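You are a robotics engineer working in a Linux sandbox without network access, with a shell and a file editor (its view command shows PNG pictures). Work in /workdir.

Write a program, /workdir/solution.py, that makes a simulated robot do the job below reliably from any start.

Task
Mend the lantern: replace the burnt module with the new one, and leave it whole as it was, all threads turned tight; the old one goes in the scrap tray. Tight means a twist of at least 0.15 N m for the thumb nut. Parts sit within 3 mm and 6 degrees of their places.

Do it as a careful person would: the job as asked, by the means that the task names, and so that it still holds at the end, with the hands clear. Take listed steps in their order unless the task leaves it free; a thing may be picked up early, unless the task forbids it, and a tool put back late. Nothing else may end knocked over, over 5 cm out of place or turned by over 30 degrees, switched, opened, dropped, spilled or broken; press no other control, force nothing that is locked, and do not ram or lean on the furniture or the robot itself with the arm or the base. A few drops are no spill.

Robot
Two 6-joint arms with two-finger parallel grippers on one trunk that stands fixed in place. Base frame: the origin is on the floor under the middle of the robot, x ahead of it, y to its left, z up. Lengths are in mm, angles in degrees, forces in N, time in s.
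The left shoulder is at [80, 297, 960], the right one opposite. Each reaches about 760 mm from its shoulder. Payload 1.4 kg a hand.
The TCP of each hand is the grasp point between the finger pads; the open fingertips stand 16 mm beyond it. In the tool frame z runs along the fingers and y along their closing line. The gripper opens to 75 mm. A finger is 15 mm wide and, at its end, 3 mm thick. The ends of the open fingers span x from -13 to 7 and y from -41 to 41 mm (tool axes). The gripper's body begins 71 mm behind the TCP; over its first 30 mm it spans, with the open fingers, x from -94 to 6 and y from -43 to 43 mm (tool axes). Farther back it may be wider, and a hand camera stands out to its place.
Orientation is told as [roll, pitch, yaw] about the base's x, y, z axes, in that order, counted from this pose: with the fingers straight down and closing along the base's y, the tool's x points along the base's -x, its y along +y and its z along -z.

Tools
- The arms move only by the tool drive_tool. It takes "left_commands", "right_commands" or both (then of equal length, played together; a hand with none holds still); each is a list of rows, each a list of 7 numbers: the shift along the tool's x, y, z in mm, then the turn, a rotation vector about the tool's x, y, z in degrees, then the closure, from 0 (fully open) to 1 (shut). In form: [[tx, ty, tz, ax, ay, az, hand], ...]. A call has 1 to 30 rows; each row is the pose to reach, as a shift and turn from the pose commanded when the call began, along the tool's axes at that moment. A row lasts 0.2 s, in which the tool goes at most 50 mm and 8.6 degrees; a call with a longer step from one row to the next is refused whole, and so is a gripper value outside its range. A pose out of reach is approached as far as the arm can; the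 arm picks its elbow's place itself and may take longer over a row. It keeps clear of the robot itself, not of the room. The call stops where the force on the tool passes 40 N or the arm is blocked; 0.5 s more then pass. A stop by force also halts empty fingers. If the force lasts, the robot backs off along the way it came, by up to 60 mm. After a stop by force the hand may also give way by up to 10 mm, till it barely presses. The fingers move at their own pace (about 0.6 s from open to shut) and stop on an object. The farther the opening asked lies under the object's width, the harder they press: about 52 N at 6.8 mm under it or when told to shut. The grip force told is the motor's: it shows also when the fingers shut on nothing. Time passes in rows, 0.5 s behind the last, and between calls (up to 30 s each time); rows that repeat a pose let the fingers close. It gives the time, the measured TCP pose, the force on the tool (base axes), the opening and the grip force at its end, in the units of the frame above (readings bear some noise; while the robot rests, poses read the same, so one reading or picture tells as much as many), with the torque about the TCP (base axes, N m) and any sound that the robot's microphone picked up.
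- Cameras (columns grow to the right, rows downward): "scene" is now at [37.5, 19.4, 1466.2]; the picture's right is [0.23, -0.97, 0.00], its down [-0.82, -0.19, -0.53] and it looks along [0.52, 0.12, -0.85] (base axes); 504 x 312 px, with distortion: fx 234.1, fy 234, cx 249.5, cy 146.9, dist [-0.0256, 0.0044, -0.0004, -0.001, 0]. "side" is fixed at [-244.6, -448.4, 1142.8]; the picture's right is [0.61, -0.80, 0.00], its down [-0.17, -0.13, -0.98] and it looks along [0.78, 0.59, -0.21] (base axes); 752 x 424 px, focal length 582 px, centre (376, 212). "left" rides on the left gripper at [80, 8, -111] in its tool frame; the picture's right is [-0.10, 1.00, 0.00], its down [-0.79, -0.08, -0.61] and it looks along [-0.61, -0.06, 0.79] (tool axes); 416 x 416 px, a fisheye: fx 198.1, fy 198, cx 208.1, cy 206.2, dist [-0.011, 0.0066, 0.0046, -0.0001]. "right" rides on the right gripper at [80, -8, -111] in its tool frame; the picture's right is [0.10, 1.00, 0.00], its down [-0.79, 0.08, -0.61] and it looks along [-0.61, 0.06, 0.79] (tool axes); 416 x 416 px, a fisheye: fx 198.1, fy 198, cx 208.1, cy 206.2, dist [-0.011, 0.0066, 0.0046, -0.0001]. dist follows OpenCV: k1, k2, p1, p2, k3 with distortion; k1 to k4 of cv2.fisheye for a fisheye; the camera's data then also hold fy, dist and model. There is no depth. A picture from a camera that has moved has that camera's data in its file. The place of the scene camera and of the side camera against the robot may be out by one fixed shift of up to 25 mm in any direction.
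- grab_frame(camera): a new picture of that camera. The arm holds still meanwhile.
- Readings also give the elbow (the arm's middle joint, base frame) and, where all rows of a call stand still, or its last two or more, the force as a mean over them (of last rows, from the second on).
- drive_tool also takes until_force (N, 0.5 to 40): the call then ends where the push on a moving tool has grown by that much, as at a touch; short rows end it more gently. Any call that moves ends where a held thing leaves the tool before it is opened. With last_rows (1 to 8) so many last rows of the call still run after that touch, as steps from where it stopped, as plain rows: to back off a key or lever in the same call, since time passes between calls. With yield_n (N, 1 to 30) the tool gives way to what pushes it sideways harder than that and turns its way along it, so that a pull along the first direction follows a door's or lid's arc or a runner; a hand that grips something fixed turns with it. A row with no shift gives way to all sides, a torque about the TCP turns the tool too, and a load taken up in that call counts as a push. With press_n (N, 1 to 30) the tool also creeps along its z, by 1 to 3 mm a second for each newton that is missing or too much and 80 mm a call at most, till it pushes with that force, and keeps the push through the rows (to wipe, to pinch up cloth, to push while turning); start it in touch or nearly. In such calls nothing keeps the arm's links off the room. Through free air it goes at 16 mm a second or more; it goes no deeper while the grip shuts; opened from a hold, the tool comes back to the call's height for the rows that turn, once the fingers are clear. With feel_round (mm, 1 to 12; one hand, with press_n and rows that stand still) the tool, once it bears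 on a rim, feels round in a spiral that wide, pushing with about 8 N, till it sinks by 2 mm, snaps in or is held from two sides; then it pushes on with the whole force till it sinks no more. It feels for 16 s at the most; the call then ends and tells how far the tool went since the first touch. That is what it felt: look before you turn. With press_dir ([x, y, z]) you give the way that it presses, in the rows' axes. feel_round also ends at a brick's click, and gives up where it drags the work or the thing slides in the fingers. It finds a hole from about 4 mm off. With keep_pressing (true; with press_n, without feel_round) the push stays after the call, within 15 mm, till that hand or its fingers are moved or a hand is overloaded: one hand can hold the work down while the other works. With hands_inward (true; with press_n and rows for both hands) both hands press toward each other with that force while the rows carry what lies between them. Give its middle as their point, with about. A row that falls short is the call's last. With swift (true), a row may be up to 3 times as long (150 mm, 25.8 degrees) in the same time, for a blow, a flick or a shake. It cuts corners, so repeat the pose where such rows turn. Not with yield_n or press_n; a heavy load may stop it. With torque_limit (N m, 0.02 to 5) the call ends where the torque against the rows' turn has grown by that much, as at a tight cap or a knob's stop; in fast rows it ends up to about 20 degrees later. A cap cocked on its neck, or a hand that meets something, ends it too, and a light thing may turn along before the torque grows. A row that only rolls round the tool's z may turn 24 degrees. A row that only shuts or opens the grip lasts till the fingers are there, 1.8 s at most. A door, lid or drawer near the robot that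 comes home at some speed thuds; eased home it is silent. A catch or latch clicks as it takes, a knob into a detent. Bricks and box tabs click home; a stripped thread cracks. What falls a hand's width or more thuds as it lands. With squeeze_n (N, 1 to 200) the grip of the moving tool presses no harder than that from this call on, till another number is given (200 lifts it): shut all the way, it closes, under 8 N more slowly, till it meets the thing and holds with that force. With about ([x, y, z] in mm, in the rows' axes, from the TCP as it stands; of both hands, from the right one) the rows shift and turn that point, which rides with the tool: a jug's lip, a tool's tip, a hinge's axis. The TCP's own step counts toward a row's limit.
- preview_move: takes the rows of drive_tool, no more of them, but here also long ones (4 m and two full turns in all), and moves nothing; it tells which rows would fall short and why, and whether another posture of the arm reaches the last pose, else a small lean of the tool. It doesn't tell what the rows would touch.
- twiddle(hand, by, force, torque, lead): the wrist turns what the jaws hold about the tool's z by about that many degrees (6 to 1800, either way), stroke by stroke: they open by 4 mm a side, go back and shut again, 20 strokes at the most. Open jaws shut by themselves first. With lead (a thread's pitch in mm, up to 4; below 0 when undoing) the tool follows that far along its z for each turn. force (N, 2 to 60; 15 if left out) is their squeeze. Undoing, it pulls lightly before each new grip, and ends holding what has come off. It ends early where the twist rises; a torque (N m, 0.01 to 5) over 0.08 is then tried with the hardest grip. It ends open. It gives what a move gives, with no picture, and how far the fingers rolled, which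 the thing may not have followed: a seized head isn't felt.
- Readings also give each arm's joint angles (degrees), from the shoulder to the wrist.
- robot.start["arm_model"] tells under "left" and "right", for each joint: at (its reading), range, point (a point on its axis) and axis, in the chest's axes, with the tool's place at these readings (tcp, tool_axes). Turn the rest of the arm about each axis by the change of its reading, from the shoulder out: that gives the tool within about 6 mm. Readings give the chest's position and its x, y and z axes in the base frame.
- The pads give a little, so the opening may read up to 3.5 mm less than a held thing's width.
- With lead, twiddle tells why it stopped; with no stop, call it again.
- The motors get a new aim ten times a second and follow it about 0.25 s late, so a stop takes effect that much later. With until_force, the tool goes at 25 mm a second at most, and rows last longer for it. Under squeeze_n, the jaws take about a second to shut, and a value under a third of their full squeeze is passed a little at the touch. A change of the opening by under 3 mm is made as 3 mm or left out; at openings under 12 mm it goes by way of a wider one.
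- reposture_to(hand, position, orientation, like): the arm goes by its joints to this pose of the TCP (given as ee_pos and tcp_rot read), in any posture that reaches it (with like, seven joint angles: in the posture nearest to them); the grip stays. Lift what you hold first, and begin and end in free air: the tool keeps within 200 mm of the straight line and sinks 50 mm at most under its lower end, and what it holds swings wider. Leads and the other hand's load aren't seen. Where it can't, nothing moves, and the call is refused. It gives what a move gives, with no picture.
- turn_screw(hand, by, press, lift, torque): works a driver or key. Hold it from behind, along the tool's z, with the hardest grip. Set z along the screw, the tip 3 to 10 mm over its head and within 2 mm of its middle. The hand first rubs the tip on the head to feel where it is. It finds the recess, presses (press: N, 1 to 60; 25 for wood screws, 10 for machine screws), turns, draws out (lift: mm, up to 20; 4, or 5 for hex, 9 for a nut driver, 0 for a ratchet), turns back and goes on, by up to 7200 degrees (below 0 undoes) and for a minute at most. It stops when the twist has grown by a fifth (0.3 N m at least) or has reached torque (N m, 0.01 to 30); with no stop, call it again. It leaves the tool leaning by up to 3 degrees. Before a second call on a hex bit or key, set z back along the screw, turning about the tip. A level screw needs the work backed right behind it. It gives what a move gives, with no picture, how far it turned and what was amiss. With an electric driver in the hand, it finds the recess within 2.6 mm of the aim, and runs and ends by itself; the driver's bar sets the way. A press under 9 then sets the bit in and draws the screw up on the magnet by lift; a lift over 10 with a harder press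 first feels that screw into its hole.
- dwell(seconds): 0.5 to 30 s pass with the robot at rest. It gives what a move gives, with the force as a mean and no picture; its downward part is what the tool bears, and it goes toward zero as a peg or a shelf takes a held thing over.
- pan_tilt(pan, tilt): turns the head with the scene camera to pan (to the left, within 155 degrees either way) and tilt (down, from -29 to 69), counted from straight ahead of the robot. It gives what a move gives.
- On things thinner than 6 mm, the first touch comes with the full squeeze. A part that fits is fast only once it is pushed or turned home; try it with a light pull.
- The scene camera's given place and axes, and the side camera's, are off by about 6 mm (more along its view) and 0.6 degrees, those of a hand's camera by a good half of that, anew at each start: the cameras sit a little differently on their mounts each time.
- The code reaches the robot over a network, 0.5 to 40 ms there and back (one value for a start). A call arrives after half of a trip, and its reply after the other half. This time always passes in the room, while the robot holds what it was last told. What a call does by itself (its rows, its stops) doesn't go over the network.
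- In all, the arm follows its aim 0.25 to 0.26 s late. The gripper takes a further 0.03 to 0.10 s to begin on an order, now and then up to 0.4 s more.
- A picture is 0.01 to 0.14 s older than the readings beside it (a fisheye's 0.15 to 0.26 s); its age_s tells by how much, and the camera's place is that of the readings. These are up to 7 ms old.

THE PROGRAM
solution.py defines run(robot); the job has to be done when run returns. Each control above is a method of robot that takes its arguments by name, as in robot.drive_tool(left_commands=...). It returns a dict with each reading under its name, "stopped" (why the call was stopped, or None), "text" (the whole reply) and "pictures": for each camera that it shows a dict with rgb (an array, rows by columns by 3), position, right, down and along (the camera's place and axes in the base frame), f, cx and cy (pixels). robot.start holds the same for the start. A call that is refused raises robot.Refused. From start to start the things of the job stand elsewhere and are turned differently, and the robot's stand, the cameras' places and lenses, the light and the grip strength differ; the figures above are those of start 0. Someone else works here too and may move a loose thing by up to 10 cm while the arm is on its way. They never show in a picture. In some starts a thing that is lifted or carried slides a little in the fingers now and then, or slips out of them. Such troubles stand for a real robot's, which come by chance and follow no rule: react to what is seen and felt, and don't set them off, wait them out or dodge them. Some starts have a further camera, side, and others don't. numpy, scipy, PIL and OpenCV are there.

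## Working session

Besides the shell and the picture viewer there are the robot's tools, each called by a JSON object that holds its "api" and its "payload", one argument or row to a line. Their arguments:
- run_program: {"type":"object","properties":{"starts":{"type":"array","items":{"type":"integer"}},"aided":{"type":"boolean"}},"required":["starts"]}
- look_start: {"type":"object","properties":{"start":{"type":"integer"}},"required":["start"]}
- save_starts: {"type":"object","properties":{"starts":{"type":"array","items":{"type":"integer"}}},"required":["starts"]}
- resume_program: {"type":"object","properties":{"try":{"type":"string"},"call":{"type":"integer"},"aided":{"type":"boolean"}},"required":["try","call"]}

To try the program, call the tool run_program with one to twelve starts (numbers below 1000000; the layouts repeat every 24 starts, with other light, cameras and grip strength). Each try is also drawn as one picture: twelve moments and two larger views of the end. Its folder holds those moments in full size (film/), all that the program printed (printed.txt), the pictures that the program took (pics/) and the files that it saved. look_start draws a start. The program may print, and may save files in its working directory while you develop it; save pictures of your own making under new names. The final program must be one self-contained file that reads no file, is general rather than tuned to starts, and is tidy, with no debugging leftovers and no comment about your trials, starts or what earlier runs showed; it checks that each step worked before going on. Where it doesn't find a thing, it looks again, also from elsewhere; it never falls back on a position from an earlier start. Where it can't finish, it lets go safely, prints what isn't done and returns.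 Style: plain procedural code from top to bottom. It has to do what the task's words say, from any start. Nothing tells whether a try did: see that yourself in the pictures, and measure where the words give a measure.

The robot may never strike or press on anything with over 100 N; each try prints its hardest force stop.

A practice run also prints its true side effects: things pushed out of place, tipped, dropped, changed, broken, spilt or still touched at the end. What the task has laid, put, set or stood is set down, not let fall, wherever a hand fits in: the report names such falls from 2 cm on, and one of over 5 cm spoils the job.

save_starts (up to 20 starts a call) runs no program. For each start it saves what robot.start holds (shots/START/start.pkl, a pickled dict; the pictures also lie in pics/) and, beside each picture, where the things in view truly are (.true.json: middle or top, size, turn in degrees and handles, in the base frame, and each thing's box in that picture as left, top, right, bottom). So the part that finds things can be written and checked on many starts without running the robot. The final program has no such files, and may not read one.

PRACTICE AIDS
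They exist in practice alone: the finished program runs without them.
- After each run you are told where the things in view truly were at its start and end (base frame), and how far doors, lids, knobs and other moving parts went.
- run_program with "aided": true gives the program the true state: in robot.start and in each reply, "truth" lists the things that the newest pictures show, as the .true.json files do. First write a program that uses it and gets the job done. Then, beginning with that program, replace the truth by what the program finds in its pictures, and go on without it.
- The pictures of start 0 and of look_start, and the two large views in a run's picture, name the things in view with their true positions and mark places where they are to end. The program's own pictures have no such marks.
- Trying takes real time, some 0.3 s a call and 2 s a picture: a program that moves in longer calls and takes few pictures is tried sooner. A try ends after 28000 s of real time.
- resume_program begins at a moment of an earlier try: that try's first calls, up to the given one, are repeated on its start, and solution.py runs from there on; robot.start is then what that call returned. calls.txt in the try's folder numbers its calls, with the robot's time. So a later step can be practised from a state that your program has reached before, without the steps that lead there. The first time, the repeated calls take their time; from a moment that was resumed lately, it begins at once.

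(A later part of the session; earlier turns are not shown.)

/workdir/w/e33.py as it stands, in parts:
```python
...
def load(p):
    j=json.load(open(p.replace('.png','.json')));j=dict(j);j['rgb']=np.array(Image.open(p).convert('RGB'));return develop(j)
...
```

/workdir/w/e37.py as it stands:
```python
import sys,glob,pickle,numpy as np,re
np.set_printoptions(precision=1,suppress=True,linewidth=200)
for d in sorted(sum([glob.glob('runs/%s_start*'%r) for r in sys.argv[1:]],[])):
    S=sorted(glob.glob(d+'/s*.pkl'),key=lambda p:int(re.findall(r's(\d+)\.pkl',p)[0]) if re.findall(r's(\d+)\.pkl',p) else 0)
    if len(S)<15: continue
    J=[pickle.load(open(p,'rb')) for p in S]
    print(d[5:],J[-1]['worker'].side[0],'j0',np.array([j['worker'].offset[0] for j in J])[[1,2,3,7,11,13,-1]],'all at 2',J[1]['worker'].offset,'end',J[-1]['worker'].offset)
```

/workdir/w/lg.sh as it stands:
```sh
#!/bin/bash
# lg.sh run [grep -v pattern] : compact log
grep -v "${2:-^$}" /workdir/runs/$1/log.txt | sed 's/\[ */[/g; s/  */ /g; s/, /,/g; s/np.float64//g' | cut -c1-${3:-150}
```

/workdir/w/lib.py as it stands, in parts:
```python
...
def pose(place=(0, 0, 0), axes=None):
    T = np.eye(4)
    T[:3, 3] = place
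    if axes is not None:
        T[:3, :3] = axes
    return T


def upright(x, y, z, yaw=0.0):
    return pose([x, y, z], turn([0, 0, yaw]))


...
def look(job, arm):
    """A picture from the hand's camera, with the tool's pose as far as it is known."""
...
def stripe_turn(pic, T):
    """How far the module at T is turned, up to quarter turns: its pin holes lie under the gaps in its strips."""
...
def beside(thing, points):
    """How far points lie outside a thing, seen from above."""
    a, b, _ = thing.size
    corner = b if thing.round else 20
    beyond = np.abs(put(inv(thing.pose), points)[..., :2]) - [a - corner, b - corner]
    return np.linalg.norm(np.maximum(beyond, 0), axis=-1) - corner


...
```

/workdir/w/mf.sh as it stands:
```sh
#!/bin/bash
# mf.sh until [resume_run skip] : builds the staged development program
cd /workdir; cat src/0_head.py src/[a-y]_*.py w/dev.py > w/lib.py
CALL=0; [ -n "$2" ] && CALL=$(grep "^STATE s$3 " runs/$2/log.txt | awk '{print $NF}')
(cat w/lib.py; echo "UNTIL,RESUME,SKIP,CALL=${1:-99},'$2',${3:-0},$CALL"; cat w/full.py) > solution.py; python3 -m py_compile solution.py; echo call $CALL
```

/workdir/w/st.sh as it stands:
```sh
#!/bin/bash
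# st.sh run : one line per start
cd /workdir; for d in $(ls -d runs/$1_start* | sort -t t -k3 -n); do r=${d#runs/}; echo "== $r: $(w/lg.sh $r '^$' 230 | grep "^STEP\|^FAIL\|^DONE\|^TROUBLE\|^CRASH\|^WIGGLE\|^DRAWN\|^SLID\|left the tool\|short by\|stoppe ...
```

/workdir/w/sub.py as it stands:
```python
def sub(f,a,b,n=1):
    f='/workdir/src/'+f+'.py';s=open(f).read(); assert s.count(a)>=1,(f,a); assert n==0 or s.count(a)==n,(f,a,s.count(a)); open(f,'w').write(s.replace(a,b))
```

```bash
cd /workdir; for r in 046 047 048 049 054 055 057; do echo $r $(ls runs/${r}_start*/log.txt 2>/dev/null | wc -l); done; python3 w/e37.py 046 047 048 049 057 2>&1 | tail -50; df -h /workdir | tail -1
```

```text
046 12
047 10
048 12
049 0
054 0
055 0
057 8
046_start38 l j0 [-0.1 -1.3 -0.7 -0.9 -1.  -0.2 -0.6] all at 2 [-0.1 -0.2 -0.  -1.2  0.3  1.1] end [-0.6  0.3 -0.6 -1.  -0.2  1.7]
046_start39 l j0 [-0.7 -1.1 -0.7 -1.5 -1.  -0.7 -1.1] all at 2 [-0.7 -0.5  1.1  3.5 -0.4  1. ] end [-1.1 -0.2  0.9  3.5 -0.6  0.8]
046_start41 l j0 [-0.  -0.9 -0.7 -0.6 -0.8 -0.7 -0.5] all at 2 [-0.  -0.3  0.2  1.8  0.2 -0.5] end [-0.5  0.2 -0.1  1.5  0.6  2.7]
046_start42 l j0 [-0.3 -0.8  0.4  0.1 -0.2 -0.4 -0.8] all at 2 [-0.3  0.2 -0.3 -0.5 -1.6  4.3] end [-0.8 -0.2  0.1 -0.6 -1.6  2.3]
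046_start43 l j0 [-0.3 -0.5 -0.2 -0.4 -0.3  0.3  0. ] all at 2 [-0.3  0.   0.1  1.5 -0.2  3.4] end [ 0.   0.2 -0.1  1.4 -0.4  3.5]
046_start44 l j0 [ 0.3 -0.3  0.2 -0.  -0.7 -1.2 -1.4] all at 2 [ 0.3  0.5 -1.2 -4.1  1.9 -1.9] end [-1.4 -0.5  0.4 -4.7  1.7 -3.6]
046_start45 l j0 [ 0.3 -0.5  0.9  1.1  1.4  0.3  0.3] all at 2 [ 0.3 -0.3 -0.2 -0.8  0.3 -5.7] end [ 0.3 -0.6  0.1 -1.4  0.8 -4.4]
046_start46 l j0 [-0.2 -1.1 -0.7 -0.3 -1.   0.  -0.4] all at 2 [-0.2 -0.4  0.7  2.3  2.6  0.6] end [-0.4  0.7 -0.6  2.6  2.3  2.1]
046_start57 l j0 [-0.4 -0.9 -0.6 -0.7 -1.  -0.5 -0.8] all at 2 [-0.4 -0.1  0.5  0.9 -4.1  1.4] end [-0.8 -0.2  0.8  0.9 -3.7  1.2]
046_start61 l j0 [ 0.5 -1.6 -0.9 -1.1 -0.9 -1.5 -1.4] all at 2 [ 0.5 -0.1  0.4  2.1  1.1  2.4] end [-1.4 -0.   0.7  2.   1.4  6.5]
047_start40 l j0 [ 0.  -0.6 -0.1 -0.9 -0.4  1.4  1.5] all at 2 [ 0.  -0.6  1.3  2.1 -0.2 -0.5] end [ 1.5 -0.2  0.7  2.7 -0.1 -0.4]
047_start45 l j0 [ 0.3 -0.9  0.  -0.  -0.2 -0.9 -0.7] all at 2 [ 0.3 -0.5 -0.  -0.9  0.3 -5.5] end [-0.7  0.6 -1.  -0.2  1.  -4.4]
047_start47 r j0 [-0.4 -0.1 -0.5 -0.7 -1.3 -1.6 -1.4] all at 2 [-0.4  0.1  0.6 -0.6 -0.9  0.3] end [-1.4 -0.2  1.  -0.8 -0.3 -1.2]
047_start66 l j0 [-0.3 -0.5  0.1 -0.3 -0.3  0.2  0.1] all at 2 [-0.3  0.3 -0.6 -0.6 -1.8  4. ] end [ 0.1 -0.4  0.2 -0.8 -1.4  2.4]
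047_start70 l j0 [ 0.  -1.7 -0.6 -0.2 -0.5 -1.1 -1.1] all at 2 [0.  0.  0.1 2.5 2.8 0.2] end [-1.1 -0.3  0.5  2.2  2.3  2.7]
047_start71 r j0 [-0.2  0.2 -0.5 -0.5 -0.8 -1.6 -1.5] all at 2 [-0.2  0.2  0.2 -0.2 -1.   0.1] end [-1.5 -0.7  2.1 -1.2 -0.4 -2.3]
047_start89 l j0 [ 0.1 -0.8 -0.4 -0.4 -0.5 -0.6 -0.7] all at 2 [ 0.1 -0.2  0.1  1.9  0.2 -0.4] end [-0.7  0.2 -0.1  1.5  0.7  3. ]
047_start90 l j0 [-0.3 -0.5 -0.  -0.2 -0.1 -0.1 -0.3] all at 2 [-0.3  0.2 -0.5 -0.6 -1.9  4.3] end [-0.3 -0.5  0.4 -0.9 -1.4  2.3]
047_start94 l j0 [ 0.1 -1.5 -0.3 -0.2 -0.2 -0.6 -0.5] all at 2 [ 0.1 -0.2  0.4  2.4  2.6 -0.1] end [-0.5 -0.2  0.4  2.4  2.2  2.5]
048_start100 l j0 [-0.1 -0.4  3.4  2.   2.4  1.7  1.5] all at 2 [-0.1 -0.6  1.2  1.2 -1.3 -0.3] end [ 1.5 -0.3  0.8  1.4 -0.7 -1.4]
048_start101 l j0 [-0.2 -1.9 -0.3 -0.2 -0.3 -1.  -1.3] all at 2 [-0.2 -0.4 -0.1 -3.  -0.9  0.1] end [-1.3 -0.5  0.5 -3.3 -0.7  1.1]
048_start102 l j0 [-0.2 -0.5 -0.4 -0.7 -0.7 -1.2 -1.4] all at 2 [-0.2 -0.6  0.6 -1.2  1.6  0.3] end [-1.4 -0.2  0.3 -0.9  1.6 -0.8]
048_start103 l j0 [0.3 0.  0.3 0.2 0.  0.7 0.4] all at 2 [ 0.3 -0.5  0.7  0.9  1.9 -3.7] end [ 0.4  0.   0.1  0.9  1.3 -3.8]
048_start104 l j0 [0.5 0.2 0.8 0.5 0.7 0.1 0. ] all at 2 [ 0.5 -0.3  0.1  0.6  3.4 -0.9] end [ 0.  -0.2  0.5 -0.2  3.4  0.2]
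048_start106 l j0 [ 0.  -1.8 -1.1 -1.1 -1.1 -1.8 -2.2] all at 2 [ 0.  -0.6  1.   3.4  1.1 -0.5] end [-2.2 -0.4  1.8  2.8  1.4  0.9]
048_start65 l j0 [ 0.1 -0.1  0.7  0.6  0.6  0.7  0.8] all at 2 [ 0.1 -0.6  0.6  1.1  0.5  0.2] end [ 0.8 -0.   0.3  1.3  0.7  2. ]
048_start95 r j0 [-0.2  1.5  0.4  0.1 -0.3  0.1  0.5] all at 2 [-0.2  0.1  0.4 -0.3 -0.9  0.1] end [ 0.5 -0.4  1.5 -0.9 -0.4 -1.7]
048_start96 l j0 [ 0.1 -0.5 -0.3 -0.1 -0.5 -0.2 -0.5] all at 2 [ 0.1 -0.7  0.8 -0.3  1.9 -1.9] end [-0.5 -0.6  0.6 -0.3  2.4 -2.3]
048_start97 l j0 [ 0.4 -1.   0.3  0.3 -0.4 -0.8 -1. ] all at 2 [ 0.4  0.  -0.6 -1.6  0.1  0.8] end [-1.  -0.6  0.5 -2.1  0.4  2.5]
048_start98 l j0 [ 0.  -0.2  0.8 -0.1  0.3  1.   0.5] all at 2 [ 0.   0.   2.   6.5 -0.5  3.5] end [ 0.5  0.4  1.5  6.5 -0.6  0.5]
048_start99 l j0 [-0.2 -0.8 -0.2 -0.6 -0.6 -0.  -0.2] all at 2 [-0.2 -0.8  0.6 -0.4  0.1 -1. ] end [-0.2 -0.4  0.3 -0.4  0.2  0.4]
/dev/vda        252G   12G   70G  15% /
```

```bash
cd /workdir/w; python3 - <<'EOF'
from sub import sub
sub('d_see','''    stray tells how far (mm, degrees) it may be from where it was, or from the best of some guesses at its pose.
    """
    pic = pic or look(job, arm)''','''    stray tells how far (mm, degrees) it may be from where it was, or from the best of some guesses at its pose.
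    No picture tells the first joint's offset from a swing of the thing round the shoulder, so that goes to the thing.
    """
    pic = pic or look(job, arm)''')
sub('d_see','''    arm.offset, arm.spread, arm.travel, arm.watched = arm.offset + fit.x[:6], fit.spread, np.zeros(6), thing
    turned = stripe_turn(pic, fit.T) + fit.x[8] if thing is job.module else 0 if thing.round else fit.x[8]
    thing.pose, thing.seen_by = start @ upright(fit.x[6], fit.x[7], 0, turned), arm
''','''    arm.offset = arm.offset + np.r_[0, fit.x[1:6]]
    arm.spread, arm.travel, arm.watched = fit.spread, np.zeros(6), thing
    swung = pose(arm.points[0]) @ upright(0, 0, 0, -fit.x[0] * arm.axes[0, 2]) @ pose(-arm.points[0])
    turned = stripe_turn(pic, fit.T) + fit.x[8] if thing is job.module else 0 if thing.round else fit.x[8]
    thing.pose, thing.seen_by = swung @ start @ upright(fit.x[6], fit.x[7], 0, turned), arm
''')
sub('e_plan','''    need = np.zeros(len(path))
''','''    need, berth = np.zeros(len(path)), 32 if arm.load is job.lantern else 22
''')
sub('e_plan','(beside(thing, points) < 22)','(beside(thing, points) < berth)')
EOF
cd /workdir; python3 - <<'EOF'
import pickle,numpy as np
for s in (0,5,285):
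    st=pickle.load(open(f'shots/{s}/start.pkl','rb'))
    for side in ('left','right'):
        print(s,side,st['arm_model'][side]['axis'][0],st['arm_model'][side]['point'][0])
EOF
grep -n "pic.place" src/*.py | cut -c1-170
```

```text
0 left [0.0, 0.0, -1.0] [60.0, 300.0, -40.9]
0 right [0.0, 0.0, 1.0] [60.0, -300.0, -40.9]
5 left [0.0, 0.0, -1.0] [60.0, 300.0, -40.9]
5 right [0.0, 0.0, 1.0] [60.0, -300.0, -40.9]
285 left [0.0, 0.0, -1.0] [60.0, 300.0, -40.9]
285 right [0.0, 0.0, 1.0] [60.0, -300.0, -40.9]
src/c_cam.py:186:    pic.place = pic.tool @ arm.mount
src/d_see.py:61:    camera, nearer, score, total = inv(pic.place), [], 0, 0
src/d_see.py:82:    camera, found = inv(pic.place), []
src/d_see.py:168:    strips, disc = (project(pic, put(inv(pic.place) @ T, lathe(rings)))
src/d_see.py:198:    points = put(inv(pic.place), np.dstack([GRID, np.full(GRID.shape[:2], z)]))
src/e_plan.py:245:    pic.place = pose(job.head_shift) @ pic.place
src/e_plan.py:299:        bare = np.maximum(bare, paint(pic, outline(pic, inv(pic.place) @ thing.pose, hull)[1], 3))
src/e_plan.py:314:        job.head_shift, pic.place = job.head_shift + shift, pose(shift) @ pic.place
src/e_plan.py:331:        pic.place = pose(job.head_shift) @ pic.place
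src/f_handle.py:313:    disc = put(inv(pic.place) @ job.burnt.pose, lathe([(11, 12)]))
src/h_main.py:31:    start = inv(pic.place) @ job.lantern.pose @ part.seat
```

```bash
cd /workdir; w/mf.sh 99
```

```text
call 0
```

{"api": "run_program", "payload": {
  "starts": [284,100,106,245,47,61],
  "aided": true
}}

```text
start 284: the program ran to its end; ended at 931 s after 596 calls; force stops 0; side effects: none; picture: runs/068_start284/film.png
truly, at the start (base frame, mm): lantern base middle [528.0, 209.0, 804.0], turned -138.0 degrees; new module middle [376.0, -39.0, 760.0], turned 169.0 degrees; cone reflector middle [528.0, 209.0, 811.0], turned -138.0 degrees; lantern globe middle [528.0, 209.0, 818.0], turned -138.0 degrees; lantern hood middle [528.0, 209.0, 860.0], turned -138.0 degrees; thumb nut middle [563.0, 240.0, 863.0], turned -138.0 degrees; thumb nut middle [493.0, 177.0, 863.0], turned -138.0 degrees; burnt module middle [528.0, 209.0, 812.0], turned -138.0 degrees; scrap tray top [539.0, 51.0, 744.0], turned 164.0 degrees; round lens middle [335.0, 520.0, 745.0], turned -90.0 degrees; scrap tray middle [539.0, 51.0, 753.0], turned 164.0 degrees; wide reflector middle [425.0, 510.0, 751.0], turned -90.0 degrees; torch bezel middle [515.0, 490.0, 750.0], turned -90.0 degrees
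truly, at the end (base frame, mm): lantern base middle [531.0, 207.0, 804.0], turned -136.0 degrees; new module middle [531.0, 207.0, 812.0], turned 44.0 degrees; cone reflector middle [530.0, 207.0, 811.0], turned -137.0 degrees; lantern globe middle [531.0, 207.0, 818.0], turned -137.0 degrees; lantern hood middle [531.0, 207.0, 860.0], turned -136.0 degrees; thumb nut middle [565.0, 240.0, 863.0], turned -130.0 degrees; thumb nut middle [497.0, 175.0, 863.0], turned -100.0 degrees; burnt module middle [535.0, 53.0, 764.0], turned -26.0 degrees; scrap tray top [539.0, 51.0, 744.0], turned 164.0 degrees; round lens middle [335.0, 520.0, 745.0], turned -90.0 degrees; wide reflector middle [425.0, 510.0, 751.0], turned -90.0 degrees; torch head middle [495.0, 590.0, 761.0], turned -90.0 degrees; torch bezel middle [515.0, 490.0, 750.0], turned -90.0 degrees
The lantern is mended.

start 100: the program ran to its end; ended at 1008 s after 631 calls; force stops 0; side effects: none; picture: runs/068_start100/film.png
truly, at the start (base frame, mm): lantern base middle [391.0, 114.0, 804.0], turned -54.0 degrees; new module middle [506.0, 78.0, 760.0], turned 95.0 degrees; cone reflector middle [391.0, 114.0, 811.0], turned -54.0 degrees; lantern globe middle [391.0, 114.0, 818.0], turned -54.0 degrees; lantern hood middle [391.0, 114.0, 860.0], turned -54.0 degrees; thumb nut middle [364.0, 153.0, 863.0], turned -54.0 degrees; thumb nut middle [419.0, 76.0, 863.0], turned -54.0 degrees; burnt module middle [391.0, 114.0, 812.0], turned -54.0 degrees; scrap tray top [353.0, -60.0, 744.0], turned -178.0 degrees; scrap tray middle [353.0, -60.0, 753.0], turned -178.0 degrees; wide reflector middle [375.0, 560.0, 751.0], turned -90.0 degrees; round lens middle [285.0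, 570.0, 745.0], turned -90.0 degrees; torch bezel middle [465.0, 540.0, 750.0], turned -90.0 degrees
truly, at the end (base frame, mm): lantern base middle [394.0, 108.0, 804.0], turned -53.0 degrees; new module middle [394.0, 107.0, 812.0], turned 128.0 degrees; cone reflector middle [394.0, 108.0, 811.0], turned -52.0 degrees; lantern globe middle [394.0, 108.0, 818.0], turned -50.0 degrees; lantern hood middle [393.0, 107.0, 860.0], turned -53.0 degrees; thumb nut middle [366.0, 145.0, 863.0], turned -119.0 degrees; thumb nut middle [422.0, 70.0, 863.0], turned -51.0 degrees; burnt module middle [353.0, -55.0, 764.0], turned -53.0 degrees; scrap tray top [353.0, -60.0, 744.0], turned -178.0 degrees; round lens middle [285.0, 570.0, 745.0], turned -90.0 degrees; wide reflector middle [375.0, 560.0, 751.0], turned -90.0 degrees; torch bezel middle [465.0, 540.0, 750.0], turned -90.0 degrees; torch head middle [445.0, 640.0, 761.0], turned -90.0 degrees
The lantern is mended.

start 106: the program ran to its end; ended at 1137 s after 748 calls; force stops 0; side effects: none; picture: runs/068_start106/film.png
truly, at the start (base frame, mm): lantern base middle [456.0, -72.0, 804.0], turned -85.0 degrees; new module middle [565.0, 202.0, 760.0], turned 45.0 degrees; cone reflector middle [456.0, -72.0, 811.0], turned -85.0 degrees; lantern globe middle [456.0, -72.0, 818.0], turned -85.0 degrees; lantern hood middle [456.0, -72.0, 860.0], turned -85.0 degrees; thumb nut middle [451.0, -25.0, 863.0], turned -85.0 degrees; thumb nut middle [460.0, -119.0, 863.0], turned -85.0 degrees; burnt module middle [456.0, -72.0, 812.0], turned -85.0 degrees; scrap tray top [615.0, -70.0, 744.0], turned -90.0 degrees; scrap tray middle [615.0, -70.0, 753.0], turned -90.0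 degrees
truly, at the end (base frame, mm): lantern base middle [451.0, -68.0, 804.0], turned -85.0 degrees; new module middle [451.0, -68.0, 812.0], turned 96.0 degrees; cone reflector middle [451.0, -68.0, 811.0], turned -83.0 degrees; lantern globe middle [451.0, -68.0, 818.0], turned -84.0 degrees; lantern hood middle [450.0, -68.0, 860.0], turned -85.0 degrees; thumb nut middle [446.0, -21.0, 863.0], turned -94.0 degrees; thumb nut middle [455.0, -115.0, 863.0], turned -61.0 degrees; burnt module middle [614.0, -71.0, 764.0], turned -58.0 degrees; scrap tray top [615.0, -70.0, 744.0], turned -90.0 degrees; round lens middle [435.0, 620.0, 745.0], turned -90.0 degrees; wide reflector middle [525.0, 610.0, 751.0], turned -90.0 degrees
Trouble: the thumb nut did not go in.
The lantern is mended.

start 245: the program ran to its end; ended at 1008 s after 631 calls; force stops 0; side effects: none; picture: runs/068_start245/film.png
truly, at the start (base frame, mm): lantern base middle [487.0, 50.0, 804.0], turned -62.0 degrees; new module middle [582.0, 242.0, 760.0], turned 156.0 degrees; cone reflector middle [487.0, 50.0, 811.0], turned -62.0 degrees; lantern globe middle [487.0, 50.0, 818.0], turned -62.0 degrees; lantern hood middle [487.0, 50.0, 860.0], turned -62.0 degrees; thumb nut middle [465.0, 91.0, 863.0], turned -62.0 degrees; thumb nut middle [509.0, 8.0, 863.0], turned -62.0 degrees; burnt module middle [487.0, 50.0, 812.0], turned -62.0 degrees; scrap tray top [615.0, -170.0, 744.0], turned -90.0 degrees; scrap tray middle [615.0, -170.0, 753.0], turned -90.0 degrees
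truly, at the end (base frame, mm): lantern base middle [486.0, 48.0, 804.0], turned -64.0 degrees; new module middle [486.0, 48.0, 812.0], turned 117.0 degrees; cone reflector middle [486.0, 48.0, 811.0], turned -64.0 degrees; lantern globe middle [486.0, 48.0, 818.0], turned -64.0 degrees; lantern hood middle [485.0, 48.0, 860.0], turned -64.0 degrees; thumb nut middle [465.0, 91.0, 863.0], turned -34.0 degrees; thumb nut middle [507.0, 6.0, 863.0], turned -41.0 degrees; burnt module middle [603.0, -173.0, 764.0], turned -87.0 degrees; scrap tray top [615.0, -170.0, 744.0], turned -90.0 degrees; round lens middle [435.0, 520.0, 745.0], turned -90.0 degrees; wide reflector middle [525.0, 510.0, 751.0], turned -90.0 degrees
The lantern is mended.

start 47: the program ran to its end; ended at 1062 s after 675 calls; force stops 0; side effects: none; picture: runs/068_start47/film.png
truly, at the start (base frame, mm): lantern base middle [363.0, -35.0, 804.0], turned -84.0 degrees; new module middle [298.0, -318.0, 760.0], turned -138.0 degrees; cone reflector middle [363.0, -35.0, 811.0], turned -84.0 degrees; lantern globe middle [363.0, -35.0, 818.0], turned -84.0 degrees; lantern hood middle [363.0, -35.0, 860.0], turned -84.0 degrees; thumb nut middle [358.0, 12.0, 863.0], turned -84.0 degrees; thumb nut middle [368.0, -82.0, 863.0], turned -84.0 degrees; burnt module middle [363.0, -35.0, 812.0], turned -84.0 degrees; scrap tray top [404.0, -262.0, 744.0], turned 90.0 degrees; scrap tray middle [404.0, -262.0, 753.0], turned 90.0 degrees
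truly, at the end (base frame, mm): lantern base middle [367.0, -24.0, 804.0], turned -86.0 degrees; new module middle [366.0, -24.0, 812.0], turned -86.0 degrees; cone reflector middle [366.0, -25.0, 811.0], turned -88.0 degrees; lantern globe middle [367.0, -24.0, 818.0], turned -84.0 degrees; lantern hood middle [367.0, -25.0, 860.0], turned -85.0 degrees; thumb nut middle [363.0, 22.0, 863.0], turned -23.0 degrees; thumb nut middle [370.0, -71.0, 863.0], turned -110.0 degrees; burnt module middle [406.0, -264.0, 764.0], turned -174.0 degrees; scrap tray top [404.0, -262.0, 744.0], turned 90.0 degrees; scrap tray middle [404.0, -262.0, 753.0], turned 90.0 degrees
The lantern is mended.

start 61: the program ran to its end; ended at 1010 s after 637 calls; force stops 0; side effects: none; picture: runs/068_start61/film.png
truly, at the start (base frame, mm): lantern base middle [497.0, 82.0, 804.0], turned -121.0 degrees; new module middle [353.0, 184.0, 760.0], turned 91.0 degrees; cone reflector middle [497.0, 82.0, 811.0], turned -121.0 degrees; lantern globe middle [497.0, 82.0, 818.0], turned -121.0 degrees; lantern hood middle [497.0, 82.0, 860.0], turned -121.0 degrees; thumb nut middle [521.0, 123.0, 863.0], turned -121.0 degrees; thumb nut middle [473.0, 42.0, 863.0], turned -121.0 degrees; burnt module middle [497.0, 82.0, 812.0], turned -121.0 degrees; scrap tray top [465.0, -70.0, 744.0], turned -90.0 degrees; scrap tray middle [465.0, -70.0, 753.0], turned -90.0 degrees
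truly, at the end (base frame, mm): lantern base middle [495.0, 78.0, 804.0], turned -124.0 degrees; new module middle [495.0, 78.0, 812.0], turned 56.0 degrees; cone reflector middle [495.0, 79.0, 811.0], turned -119.0 degrees; lantern globe middle [494.0, 78.0, 818.0], turned -118.0 degrees; lantern hood middle [495.0, 78.0, 860.0], turned -124.0 degrees; thumb nut middle [521.0, 117.0, 863.0], turned -118.0 degrees; thumb nut middle [468.0, 39.0, 863.0], turned -148.0 degrees; burnt module middle [464.0, -69.0, 764.0], turned -43.0 degrees; scrap tray top [465.0, -70.0, 744.0], turned -90.0 degrees; round lens middle [285.0, 620.0, 745.0], turned -90.0 degrees; wide reflector middle [375.0, 610.0, 751.0], turned -90.0 degrees; torch bezel middle [465.0, 590.0, 750.0], turned -90.0 degrees; torch head middle [445.0, 690.0, 761.0], turned -90.0 degrees
The lantern is mended.
```

```bash
cd /workdir; cp w/final_v4.py solution.py; w/st.sh 068; w/lg.sh 068_start106 '^$' 200 | grep -n "STEP\|TROUBLE"
```

```text
== 068_start47: 1:38 2:36 3:107 4:105 5:24 6:26 7:23 8:25 9:31 10:71 11:30 12:w35 13:93 14:113 15:143 16:124 17:<DONE 1062.4 []> 
== 068_start61: 1:50 2:36 3:113 4:102 5:19 6:20 7:19 8:22 9:41 10:25 11:27 12:w29 13:94 14:100 15:144 16:127 17:<DONE 1010.1 []> 
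== 068_start100: 1:52 2:34 3:113 4:103 5:21 6:20 7:19 8:22 9:42 10:27 11:26 12:w31 13:113 14:99 15:134 16:117 17:<DONE 1007.6 []> 
== 068_start106: 1:43 2:36 3:113 4:101 5:21 6:d22 7:25 8:48 9:49 10:26 11:dd28 12:w31 13:<TROUBLE Trouble('the thumb nut did not go in') [('screw_on',1646),('put_in',1385)]> 204 14:96 15:121 16:136 17:<DONE 1136.7 []> 
== 068_start245: 1:53 2:34 3:115 4:101 5:23 6:20 7:20 8:48 9:34 10:24 11:27 12:w32 13:96 14:104 15:127 16:113 17:<DONE 1008.3 []> 
== 068_start284: 1:44 2:31 3:112 4:99 5:22 6:22 7:20 8:22 9:26 10:25 11:28 12:w27 13:95 14:93 15:110 16:121 17:<DONE 931.1 []> 
1:STEP 1 survey [] t 0.0
29:STEP 2 bring_near [] t 43.2
60:STEP 3 remove ['thumb nut'] t 79.2
128:STEP 4 remove ['thumb nut'] t 192.6
194:STEP 5 remove ['hood'] t 294.3
216:STEP 6 remove ['globe'] t 315.6
235:STEP 7 remove ['reflector'] t 338.1
257:STEP 8 discard [] t 363.5
294:STEP 9 refit ['new module'] t 412.1
373:STEP 10 refit ['reflector'] t 461.8
415:STEP 11 refit ['globe'] t 488.3
459:STEP 12 refit ['hood'] t 516.7
507:STEP 13 screw_on ['thumb nut'] t 548.2
658:TROUBLE Trouble('the thumb nut did not go in') [('screw_on',1646),('put_in',1385)]
795:STEP 14 screw_on ['thumb nut'] t 752.8
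875:STEP 15 tighten ['thumb nut'] t 849.3
1040:STEP 16 tighten ['thumb nut'] t 970.4
1212:STEP 17 put_back [] t 1106.5
```

```bash
cd /workdir; w/lg.sh 068_start106 '^$' 190 | sed -n 500,720p | grep -v "^ \. \|DROOP" | cut -c1-175 | head -150
```

```text
 PART in L [-0.94 -0.36 103.2 ] yaw -0.06 tilt [-0.02 -0.25]
 NOW n hood 389,172,860 -92 t0 f844;
 SEE 329 lantern rms 0.27 sup 145 / 286 dq [-0.04 -0.01 -0.02 0.01 -0.1 -0.03] dW [0.91 -0.8 0.01] -> [375. 178.] 87.5
 NOW n base 389,172,804 -93 t0 f740; module 388,173,812 88 t0 f792; lector 388,172,811 -91 t0 f803; globe 389,172,818 -91 t0 f786; n hood 389,172,860 -92 t0 f844; mb nut 356,4
STATE s12 after call 329
STEP 13 screw_on ['thumb nut'] t 548.2
 GRIP thumb nut left 0.0 (array([0.,0.,20.]),-20,0)
 SEE 331 thumb nut rms 0.2 sup 31 / 34 dq [0.11 -0.18 -0.01 -0.01 -0. 0. ] dW [-0.26 1.78 -0.3 ] -> [439.3 281.4] 8.5
 SEE 333 thumb nut rms 0.23 sup 32 / 38 dq [-0.03 -0.11 0.06 0.04 0.03 -0.04] dW [0.77 -0.36 0.11] -> [440.1 281.9] 9.0
 SEE 335 thumb nut rms 0.26 sup 32 / 42 dq [-0.05 -0.1 0.03 0.01 0.03 -0.02] dW [0.2 -0.24 0.02] -> [440.3 281.5] 8.9
 HELD 339 thumb nut rms 0.19 sup 15 / 42 dx [-0.63 0.13 0.8 -0.02 0.13 0. ] at [-0.5 0.1 22.1] tilt 0.4
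 HELD 341 thumb nut rms 0.2 sup 21 / 42 dx [-0.23 -0.19 0.32 0.03 0.09 0. ] at [-0.7 -0.1 22.5] tilt 0.5
 SEE 341 lantern rms 0.39 sup 93 / 258 dq [-0.28 0.14 0.11 0.2 -0.12 0.02] dW [-3.43 2.79 0.04] -> [372. 174.5] 87.5
 PART in L [-40.64 -2.47 143.26] yaw 10.24 tilt [0.04 -0.48]
 NOW mb nut 356,42,747 -22 t0 f740; mb nut 389,129,892 100 t1 f885;
 HELD 343 thumb nut rms 0.15 sup 19 / 42 dx [0.01 -0.06 0.22 0.01 0.07 0. ] at [-0.6 -0.1 22.7] tilt 0.6
 SEE 343 lantern rms 0.28 sup 97 / 253 dq [0.01 -0.02 -0. -0.08 -0.01 -0.14] dW [0.04 0.26 -0.14] -> [371.1 173. ] 87.1
 PART in L [-46.78 1.5 144.58] yaw 10.15 tilt [0.16 -0.36]
 NOW mb nut 356,42,747 -22 t0 f740; mb nut 384,124,894 100 t1 f886;
 HELD 345 thumb nut rms 0.08 sup 19 / 42 dx [-0.01 0.03 -0.01 -0. -0.01 -0. ] at [-0.6 -0.1 22.7] tilt 0.6
 SEE 345 lantern rms 0.22 sup 96 / 259 dq [-0.06 -0.1 -0.01 -0.05 0.1 -0.01] dW [-0.4 -0.32 0.47] -> [371.4 172.6] 87.6
 PART in L [-45.64 0.86 135.39] yaw 9.54 tilt [-0.23 0.28]
 NOW mb nut 356,42,747 -22 t0 f740; mb nut 385,124,885 100 t1 f877;
 HELD 347 thumb nut rms 0.13 sup 21 / 42 dx [-0. 0.04 -0.01 -0. -0. -0. ] at [-0.6 -0.1 22.7] tilt 0.6
 SEE 347 lantern rms 0.22 sup 93 / 265 dq [0.02 -0.02 0. -0.02 -0.01 -0.01] dW [-0.02 -0.17 0.15] -> [371.5 172.3] 87.7
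 PART in L [-46.26 -0.11 125.55] yaw 9.75 tilt [-0.11 0.03]
 NOW mb nut 356,42,747 -22 t0 f740; mb nut 386,124,875 100 t1 f867;
 HELD 349 thumb nut rms 0.11 sup 21 / 42 dx [-0.02 0.01 -0.02 0. -0.01 -0. ] at [-0.7 -0.1 22.6] tilt 0.6
 SEE 349 lantern rms 0.23 sup 91 / 263 dq [-0.02 -0.03 0.01 -0.04 -0.04 -0.02] dW [-0.22 -0.13 0.17] -> [371.6 172.2] 87.9
 PART in L [-47.14 -0.24 126.4 ] yaw 9.92 tilt [0.17 0.16]
 NOW mb nut 356,42,747 -22 t0 f740; mb nut 386,123,876 100 t1 f868;
 HELD 351 thumb nut rms 0.08 sup 21 / 42 dx [-0.01 0.01 -0.01 0. -0. 0. ] at [-0.7 -0.1 22.6] tilt 0.6
 SEE 351 lantern rms 0.29 sup 91 / 263 dq [-0.03 -0.02 0.01 0. -0.05 -0. ] dW [-0.14 -0.03 -0.01] -> [371.6 171.9] 87.8
 PART in L [-47.26 -0.95 126.74] yaw 10.25 tilt [0.02 0.2 ]
 NOW mb nut 356,42,747 -22 t0 f740; mb nut 387,123,876 101 t1 f868;
 HELD 353 thumb nut rms 0.09 sup 21 / 42 dx [0.01 -0.02 -0.01 0.01 -0. 0. ] at [-0.7 -0.1 22.6] tilt 0.6
 SEE 353 lantern rms 0.27 sup 92 / 265 dq [-0.03 0.02 -0.01 -0.01 -0.01 0.01] dW [-0.07 0.14 -0.18] -> [371.4 171.7] 87.6
 PART in L [-46.35 -0.33 125.94] yaw 10.09 tilt [0.03 -0.06]
 NOW mb nut 356,42,747 -22 t0 f740; mb nut 387,124,875 100 t1 f867;
 HELD 356 thumb nut rms 0.14 sup 19 / 42 dx [-0.05 -0.07 0.07 0.01 0.03 0. ] at [-0.7 -0.1 22.7] tilt 0.6
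 SEE 356 lantern rms 0.32 sup 94 / 253 dq [0.03 0.08 0.12 -0.05 -0.05 -0.04] dW [0.73 0.16 -0.29] -> [371.2 172.2] 87.3
 PART in L [-46.45 0.03 143.05] yaw 10.31 tilt [-0.14 -0.23]
 NOW mb nut 356,42,747 -22 t0 f740; mb nut 386,123,892 100 t1 f884;
 HELD 358 thumb nut rms 0.19 sup 20 / 42 dx [0.02 0.02 0.01 -0. 0. -0. ] at [-0.7 -0.1 22.7] tilt 0.6
 SEE 358 lantern rms 0.27 sup 95 / 260 dq [-0.09 -0.11 -0.02 -0.02 -0.02 -0.04] dW [-0.46 -0.13 0.19] -> [371.4 172. ] 87.5
 PART in L [-46.12 -0.74 133.92] yaw 9.91 tilt [0.26 -0.08]
 NOW mb nut 356,42,747 -22 t0 f740; mb nut 387,123,883 100 t1 f876;
 HELD 360 thumb nut rms 0.12 sup 21 / 42 dx [-0.04 0.03 -0.03 -0. -0.01 -0. ] at [-0.7 -0.1 22.7] tilt 0.6
 SEE 360 lantern rms 0.24 sup 92 / 263 dq [-0.01 -0.04 0.02 -0.02 -0.02 -0. ] dW [-0.14 -0.18 0.22] -> [371.4 171.3] 87.7
 PART in L [-48.07 0.02 126.53] yaw 9.83 tilt [-0.08 0.14]
 NOW mb nut 356,42,747 -22 t0 f740; mb nut 386,121,876 100 t1 f868;
 HELD 362 thumb nut rms 0.1 sup 21 / 42 dx [0.01 0.04 -0. -0. -0. -0. ] at [-0.7 -0.1 22.7] tilt 0.6
 SEE 362 lantern rms 0.27 sup 92 / 265 dq [-0.01 -0.03 -0.01 0. -0.03 0. ] dW [-0.04 -0.03 -0.05] -> [371.4 171.3] 87.6
 PART in L [-46.22 -1. 126.18] yaw 9.89 tilt [-0.01 -0.02]
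 NOW mb nut 356,42,747 -22 t0 f740; mb nut 387,123,875 100 t1 f867;
 HELD 364 thumb nut rms 0.09 sup 21 / 42 dx [-0. 0.04 -0.01 -0. -0. -0. ] at [-0.7 -0. 22.7] tilt 0.6
 SEE 364 lantern rms 0.23 sup 90 / 263 dq [0. 0. -0.01 0.02 0.01 -0. ] dW [0.02 0.04 0.08] -> [371.3 171.3] 87.7
 PART in L [-47.35 0.99 126.72] yaw 9.78 tilt [0.27 -0.01]
 NOW mb nut 356,42,747 -22 t0 f740; mb nut 385,122,876 100 t1 f868;
 HELD 366 thumb nut rms 0.07 sup 21 / 42 dx [0.02 0.01 0. -0. 0. -0. ] at [-0.7 -0. 22.7] tilt 0.6
 SEE 366 lantern rms 0.31 sup 86 / 263 dq [-0.02 0.04 -0. -0.02 -0.05 0. ] dW [-0.04 0.15 -0. ] -> [371.2 171.2] 87.7
 PART in L [-47.06 -2.03 126.55] yaw 10.34 tilt [-0.13 0.11]
 NOW mb nut 356,42,747 -22 t0 f740; mb nut 388,122,876 101 t1 f868;
 HELD 368 thumb nut rms 0.1 sup 21 / 42 dx [0.01 -0.01 -0. 0. -0. 0. ] at [-0.7 -0. 22.7] tilt 0.6
 SEE 368 lantern rms 0.23 sup 92 / 265 dq [0.03 -0. 0.01 0.01 0.07 -0. ] dW [0.09 -0.08 -0.04] -> [371.2 171.2] 87.6
 PART in L [-46.01 0.52 126.04] yaw 9.75 tilt [0.16 0.23]
 NOW mb nut 356,42,747 -22 t0 f740; mb nut 386,124,875 100 t1 f867;
 HELD 371 thumb nut rms 0.16 sup 19 / 42 dx [-0.03 -0.09 0.1 0.01 0.03 0. ] at [-0.7 -0.1 22.8] tilt 0.6
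 SEE 371 lantern rms 0.33 sup 98 / 254 dq [0.03 0.03 -0. -0.02 0.03 -0.03] dW [0.56 0.33 -0.58] -> [371. 171.9] 87.0
 PART in L [-45.67 1.1 143.31] yaw 10.58 tilt [-0.15 -0.32]
 NOW mb nut 356,42,747 -22 t0 f740; mb nut 385,124,893 101 t1 f885;
 HELD 373 thumb nut rms 0.14 sup 19 / 42 dx [0.02 -0.04 0.01 0. 0. 0. ] at [-0.7 -0.2 22.8] tilt 0.6
 SEE 373 lantern rms 0.24 sup 96 / 259 dq [-0.03 -0.05 0.03 0.04 0.02 -0.04] dW [-0.15 -0.25 0.31] -> [371.3 171.9] 87.4
 PART in L [-45.68 0.05 133.86] yaw 9.67 tilt [-0.42 0.2 ]
 NOW mb nut 356,42,747 -22 t0 f740; mb nut 386,124,883 100 t1 f875;
 HELD 375 thumb nut rms 0.13 sup 21 / 42 dx [-0.06 0.12 -0.04 -0.02 -0.02 -0. ] at [-0.8 -0. 22.7] tilt 0.6
 SEE 375 lantern rms 0.21 sup 90 / 262 dq [0.02 -0.04 -0.01 -0.03 0.02 -0.01] dW [0.03 -0.14 0.17] -> [371.3 171.8] 87.5
 PART in L [-49.01 1.32 126.52] yaw 9.58 tilt [0.1 0.24]
 NOW mb nut 356,42,747 -22 t0 f740; mb nut 385,121,876 100 t1 f868;
 HELD 377 thumb nut rms 0.12 sup 21 / 42 dx [0. -0. -0.01 0. -0. 0. ] at [-0.8 -0. 22.7] tilt 0.6
 SEE 377 lantern rms 0.33 sup 82 / 264 dq [-0.05 0.03 0. -0.02 -0.05 -0.01] dW [-0.21 0.11 -0.08] -> [371.3 171.7] 87.5
 PART in L [-46.33 -2.86 126.37] yaw 10.38 tilt [0.2 -0.18]
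 NOW mb nut 356,42,747 -22 t0 f740; mb nut 389,123,876 100 t1 f868;
 HELD 379 thumb nut rms 0.1 sup 21 / 42 dx [0.03 -0.03 0.01 0.01 0. 0. ] at [-0.7 -0.1 22.7] tilt 0.6
 SEE 379 lantern rms 0.2 sup 88 / 263 dq [0.04 -0.05 -0.01 0.02 0.03 -0.01] dW [0.08 -0.2 0.12] -> [371.4 171.5] 87.5
 PART in L [-47.37 2.79 126.77] yaw 9.59 tilt [0.2 -0.13]
 NOW mb nut 356,42,747 -22 t0 f740; mb nut 383,122,876 100 t1 f868;
 HELD 381 thumb nut rms 0.12 sup 21 / 42 dx [-0.01 0.02 -0.02 0. -0.01 -0. ] at [-0.7 -0.1 22.7] tilt 0.6
 SEE 381 lantern rms 0.32 sup 84 / 264 dq [-0.04 0.03 0.01 -0.06 -0.07 -0.01] dW [-0.14 0.05 -0.03] -> [371.4 171.6] 87.6
 PART in L [-47.93 -0.96 126.53] yaw 10.02 tilt [0.58 -0.2 ]
 NOW mb nut 356,42,747 -22 t0 f740; mb nut 387,122,876 100 t1 f868;
 HELD 384 thumb nut rms 0.11 sup 19 / 42 dx [-0. -0.05 0.1 0.01 0.02 0. ] at [-0.7 -0.1 22.8] tilt 0.6
 SEE 384 lantern rms 0.31 sup 96 / 253 dq [0.02 0.07 0.11 -0.04 -0.04 -0.07] dW [0.57 0.39 -0.68] -> [371. 172.] 86.8
 PART in L [-46.16 0.81 143.45] yaw 10.67 tilt [0.02 -0.42]
 NOW mb nut 356,42,747 -22 t0 f740; mb nut 385,123,893 101 t1 f885;
 HELD 386 thumb nut rms 0.16 sup 19 / 42 dx [0. -0.05 -0.01 0.01 -0. 0. ] at [-0.7 -0.2 22.8] tilt 0.6
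 SEE 386 lantern rms 0.23 sup 92 / 259 dq [-0.06 -0.1 0.02 0. 0.08 -0.04] dW [-0.26 -0.41 0.44] -> [371.4 171.8] 87.3
 PART in L [-45.99 0.83 133.68] yaw 9.58 tilt [-0.05 0.16]
 NOW mb nut 356,42,747 -22 t0 f740; mb nut 385,124,883 100 t1 f875;
 HELD 388 thumb nut rms 0.11 sup 21 / 42 dx [-0.01 0.08 -0.02 -0.01 -0.01 -0. ] at [-0.7 -0.1 22.8] tilt 0.6
 SEE 388 lantern rms 0.26 sup 92 / 265 dq [0.01 -0. -0.02 0.01 -0.02 -0.01] dW [0.06 0.11 0.17] -> [371.2 171.5] 87.4
 PART in L [-46.39 -0.75 125.88] yaw 9.61 tilt [0.14 -0.18]
 NOW mb nut 356,42,747 -22 t0 f740; mb nut 387,123,875 100 t1 f868;
 HELD 390 thumb nut rms 0.14 sup 21 / 42 dx [-0.01 -0.01 -0.02 0. -0.01 0. ] at [-0.8 -0.1 22.8] tilt 0.6
 SEE 390 lantern rms 0.26 sup 89 / 263 dq [-0.02 -0.03 -0.02 0.01 -0. -0. ] dW [-0.08 0.04 0.05] -> [371.1 171.5] 87.5
 PART in L [-47.95 0.58 126.42] yaw 9.87 tilt [0.21 -0.28]
 NOW mb nut 356,42,747 -22 t0 f740; mb nut 386,122,876 100 t1 f868;
 HELD 392 thumb nut rms 0.14 sup 21 / 42 dx [-0.02 0.05 -0.02 -0. -0.01 -0. ] at [-0.8 -0. 22.7] tilt 0.6
 SEE 392 lantern rms 0.3 sup 87 / 263 dq [-0.01 0.03 -0. 0.02 -0.03 0.01] dW [0.02 0.13 -0.09] -> [370.9 171.4] 87.4
 PART in L [-47.56 -1.53 126.26] yaw 10.3 tilt [0.22 0.01]
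 NOW mb nut 356,42,747 -22 t0 f740; mb nut 388,122,876 100 t1 f868;
 HELD 394 thumb nut rms 0.15 sup 21 / 42 dx [0.03 -0. -0.01 0. -0. 0. ] at [-0.8 -0. 22.7] tilt 0.6
 SEE 394 lantern rms 0.22 sup 91 / 265 dq [0.02 -0.03 0.01 -0. 0.08 0. ] dW [0.05 -0.17 0.08] -> [371.1 171.4] 87.4
 PART in L [-45.49 2.08 126.4 ] yaw 9.78 tilt [0.02 -0.06]
 NOW mb nut 356,42,747 -22 t0 f740; mb nut 384,124,876 100 t1 f868;
 HELD 396 thumb nut rms 0.15 sup 21 / 42 dx [-0.01 0.04 -0.03 -0. -0.01 -0. ] at [-0.8 0. 22.7] tilt 0.6
 SEE 396 lantern rms 0.24 sup 91 / 263 dq [-0. -0.02 -0.01 -0.04 -0.04 0.01] dW [-0.02 -0.04 0.02] -> [371.2 171.5] 87.5
 PART in L [-48.51 0.22 126.51] yaw 9.98 tilt [0.23 0.12]
 NOW mb nut 356,42,747 -22 t0 f740; mb nut 386,121,876 100 t1 f868;
TROUBLE Trouble('the thumb nut did not go in') [('screw_on',1646),('put_in',1385)]
 NOW n base 389,172,804 -93 t0 f740; module 388,173,812 88 t0 f792; lector 388,172,811 -91 t0 f803; globe 389,172,818 -91 t0 f786; n hood 389,172,860 -92 t0 f844; mb nut 356,4
 SEE 403 thumb nut rms 0.25 sup 32 / 36 dq [-0.08 0.17 -0.03 0.01 0. -0.02] dW [0.16 -1.04 0.18] -> [441.4 298.8] 20.1
 GRIP thumb nut left 0.0 (array([0.,0.,20.]),-20,0)
 SEE 407 thumb nut rms 0.19 sup 30 / 34 dq [0. -0.11 -0.25 -0.15 -0. 0.06] dW [-2.2 5.92 -0.37] -> [437.3 303.1] 19.4
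 SEE 409 thumb nut rms 0.0 sup 0 / 38 dq [0. 0. 0. 0. 0. 0.] dW [0. 0. 0.] -> [437.3 303.1] 19.8
 GRIP thumb nut left 0.0 (array([0.,0.,20.]),-20,0)
 SEE 413 thumb nut rms 0.0 sup 0 / 34 dq [0. 0. 0. 0. 0. 0.] dW [0. 0. 0.] -> [437.3 303.1] 19.8
 SEARCH thumb nut [(0.68,array([400.,329.]),0.08)]
 SEE 413 thumb nut rms 0.27 sup 34 / 37 dq [-0.01 0.32 -0.05 -0.21 -0.02 -0.01] dW [-1.86 -0.08 2.54] -> [398.4 328.6] 22.3
 GRIP thumb nut left 0.0 (array([0.,0.,20.]),-20,0)
 SEE 415 thumb nut rms 0.18 sup 28 / 34 dq [-0.01 -0.01 -0.04 -0.01 0.01 0.06] dW [-0.36 -0.2 -4.31] -> [398.2 328.3] 15.5
 SEE 417 thumb nut rms 0.24 sup 30 / 38 dq [0. -0.14 -0.04 -0.01 -0. -0.01] dW [0.41 -0.13 -1.17] -> [398.6 328.3] 18.6
 SEE 419 thumb nut rms 0.32 sup 22 / 43 dq [-0.02 0.03 -0.01 -0.01 0.02 0.02] dW [-0.08 -0.02 -8.46] -> [398.5 328.2] 11.3
 HELD 423 thumb nut rms 0.2 sup 15 / 43 dx [-0.57 0.09 0.9 -0.01 0.21 0. ] at [-0. 0.1 20.4] tilt 0.0
 HELD 425 thumb nut rms 0.16 sup 19 / 42 dx [-0.11 -0.03 0.36 0. 0.01 0. ] at [-0.1 0.1 20.8] tilt 0.1
 SEE 425 lantern rms 0.27 sup 96 / 257 dq [0.06 0.06 0.21 0.24 0.11 0.05] dW [0.55 -0.4 -0.47] -> [371.6 172. ] 87.0
 PART in L [-44.31 4.07 142.49] yaw 9.58 tilt [-0.4 -0.6]
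 NOW mb nut 356,42,747 -22 t0 f740; mb nut 382,126,891 98 t2 f883;
 HELD 427 thumb nut rms 0.2 sup 19 / 42 dx [-0.07 -0.04 0.21 0. 0.02 0. ] at [-0.2 0. 21. ] tilt 0.1
 SEE 427 lantern rms 0.25 sup 104 / 254 dq [-0.03 0.03 -0. 0.14 0.07 -0.01] dW [-0.23 -0.45 0.3 ] -> [372.2 172.1] 87.4
 PART in L [-45.38 2.87 145.41] yaw 8.54 tilt [-0.05 -0.6 ]
 NOW mb nut 356,42,747 -22 t0 f740; mb nut 383,125,895 96 t2 f887;
 HELD 429 thumb nut rms 0.15 sup 20 / 42 dx [-0.06 0.01 -0.03 -0. -0.01 0. ] at [-0.3 0. 21. ] tilt 0.1
 SEE 429 lantern rms 0.24 sup 96 / 262 dq [-0.01 -0.09 0.02 0.03 -0.05 -0.02] dW [-0.22 -0.28 0.17] -> [372.4 171.7] 87.5
 PART in L [-45.9 0.12 133.94] yaw 8.76 tilt [0.03 -0.11]
 NOW mb nut 356,42,747 -22 t0 f740; mb nut 386,124,883 97 t1 f875;
 HELD 431 thumb nut rms 0.12 sup 21 / 42 dx [0.01 -0.01 0. 0. -0. -0. ] at [-0.3 0. 21. ] tilt 0.1
 SEE 431 lantern rms 0.2 sup 93 / 266 dq [0. -0.04 -0.03 -0.05 -0.01 -0.01] dW [-0.02 -0.05 0.09] -> [372.4 171.7] 87.6
 PART in L [-46.41 -0.11 125.78] yaw 8.81 tilt [-0.1 0.03]
 NOW mb nut 356,42,747 -22 t0 f740; mb nut 387,124,875 97 t2 f867;
```

```bash
cd /workdir; cat > w/e41.py <<'EOF'
import sys,glob,re,collections
R=collections.defaultdict(list)
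for d in sorted(sum([glob.glob('runs/%s_start*'%r) for r in sys.argv[1:]],[])):
    try: L=open(d+'/log.txt').read().split('\n')
    except: continue
    step=0;n=collections.Counter()
    for l in L:
        if l.startswith('STEP'): step=int(l.split()[1])
        if 'PART in L' in l: n[step]+=1
    for s in n: R[s].append((n[s],d[5:]))
for s in sorted(R): print(s,sorted(x for x,_ in R[s]),[b for a,b in sorted(R[s])[-3:]])
EOF
python3 w/e41.py 043 046 047 048 057 068
```

```text
9 [5, 5, 5, 5, 5, 5, 5, 5, 5, 5, 5, 5, 5, 5, 5, 5, 6, 6, 11, 11, 11, 11, 11, 11, 11, 11, 11, 11, 11, 11, 11, 11, 11, 11, 11, 12, 12, 14, 59] ['068_start106', '046_start42', '046_start46']
10 [5, 5, 5, 5, 5, 5, 5, 5, 5, 5, 5, 5, 5, 5, 5, 5, 5, 5, 5, 5, 5, 5, 5, 5, 5, 5, 5, 5, 5, 5, 5, 5, 5, 5, 5, 5, 5, 6, 6] ['068_start61', '046_start45', '046_start47']
11 [5, 5, 5, 5, 5, 5, 5, 5, 5, 5, 5, 5, 5, 5, 5, 5, 5, 5, 5, 5, 5, 5, 5, 5, 5, 5, 5, 5, 5, 5, 5, 5, 5, 5, 5, 5, 5, 6, 8] ['068_start61', '048_start96', '046_start61']
12 [5, 5, 5, 5, 5, 5, 5, 5, 6, 6, 6, 6, 6, 6, 6, 6, 6, 6, 6, 6, 6, 6, 6, 6, 6, 6, 6, 6, 6, 6, 6, 6, 6, 7, 8, 8, 10, 26, 33] ['047_start90', '047_start47', '046_start46']
13 [5, 5, 5, 5, 5, 5, 5, 5, 5, 5, 5, 5, 5, 5, 5, 5, 5, 5, 5, 5, 5, 5, 5, 5, 5, 5, 6, 6, 6, 6, 6, 7, 7, 8, 8, 12, 12, 39] ['047_start70', '068_start100', '068_start106']
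14 [5, 5, 5, 5, 5, 5, 5, 5, 5, 5, 5, 5, 5, 5, 5, 5, 5, 5, 5, 5, 5, 5, 5, 5, 5, 5, 5, 5, 5, 5, 5, 5, 6, 6, 6, 6, 6, 11] ['048_start97', '068_start245', '047_start65']
```

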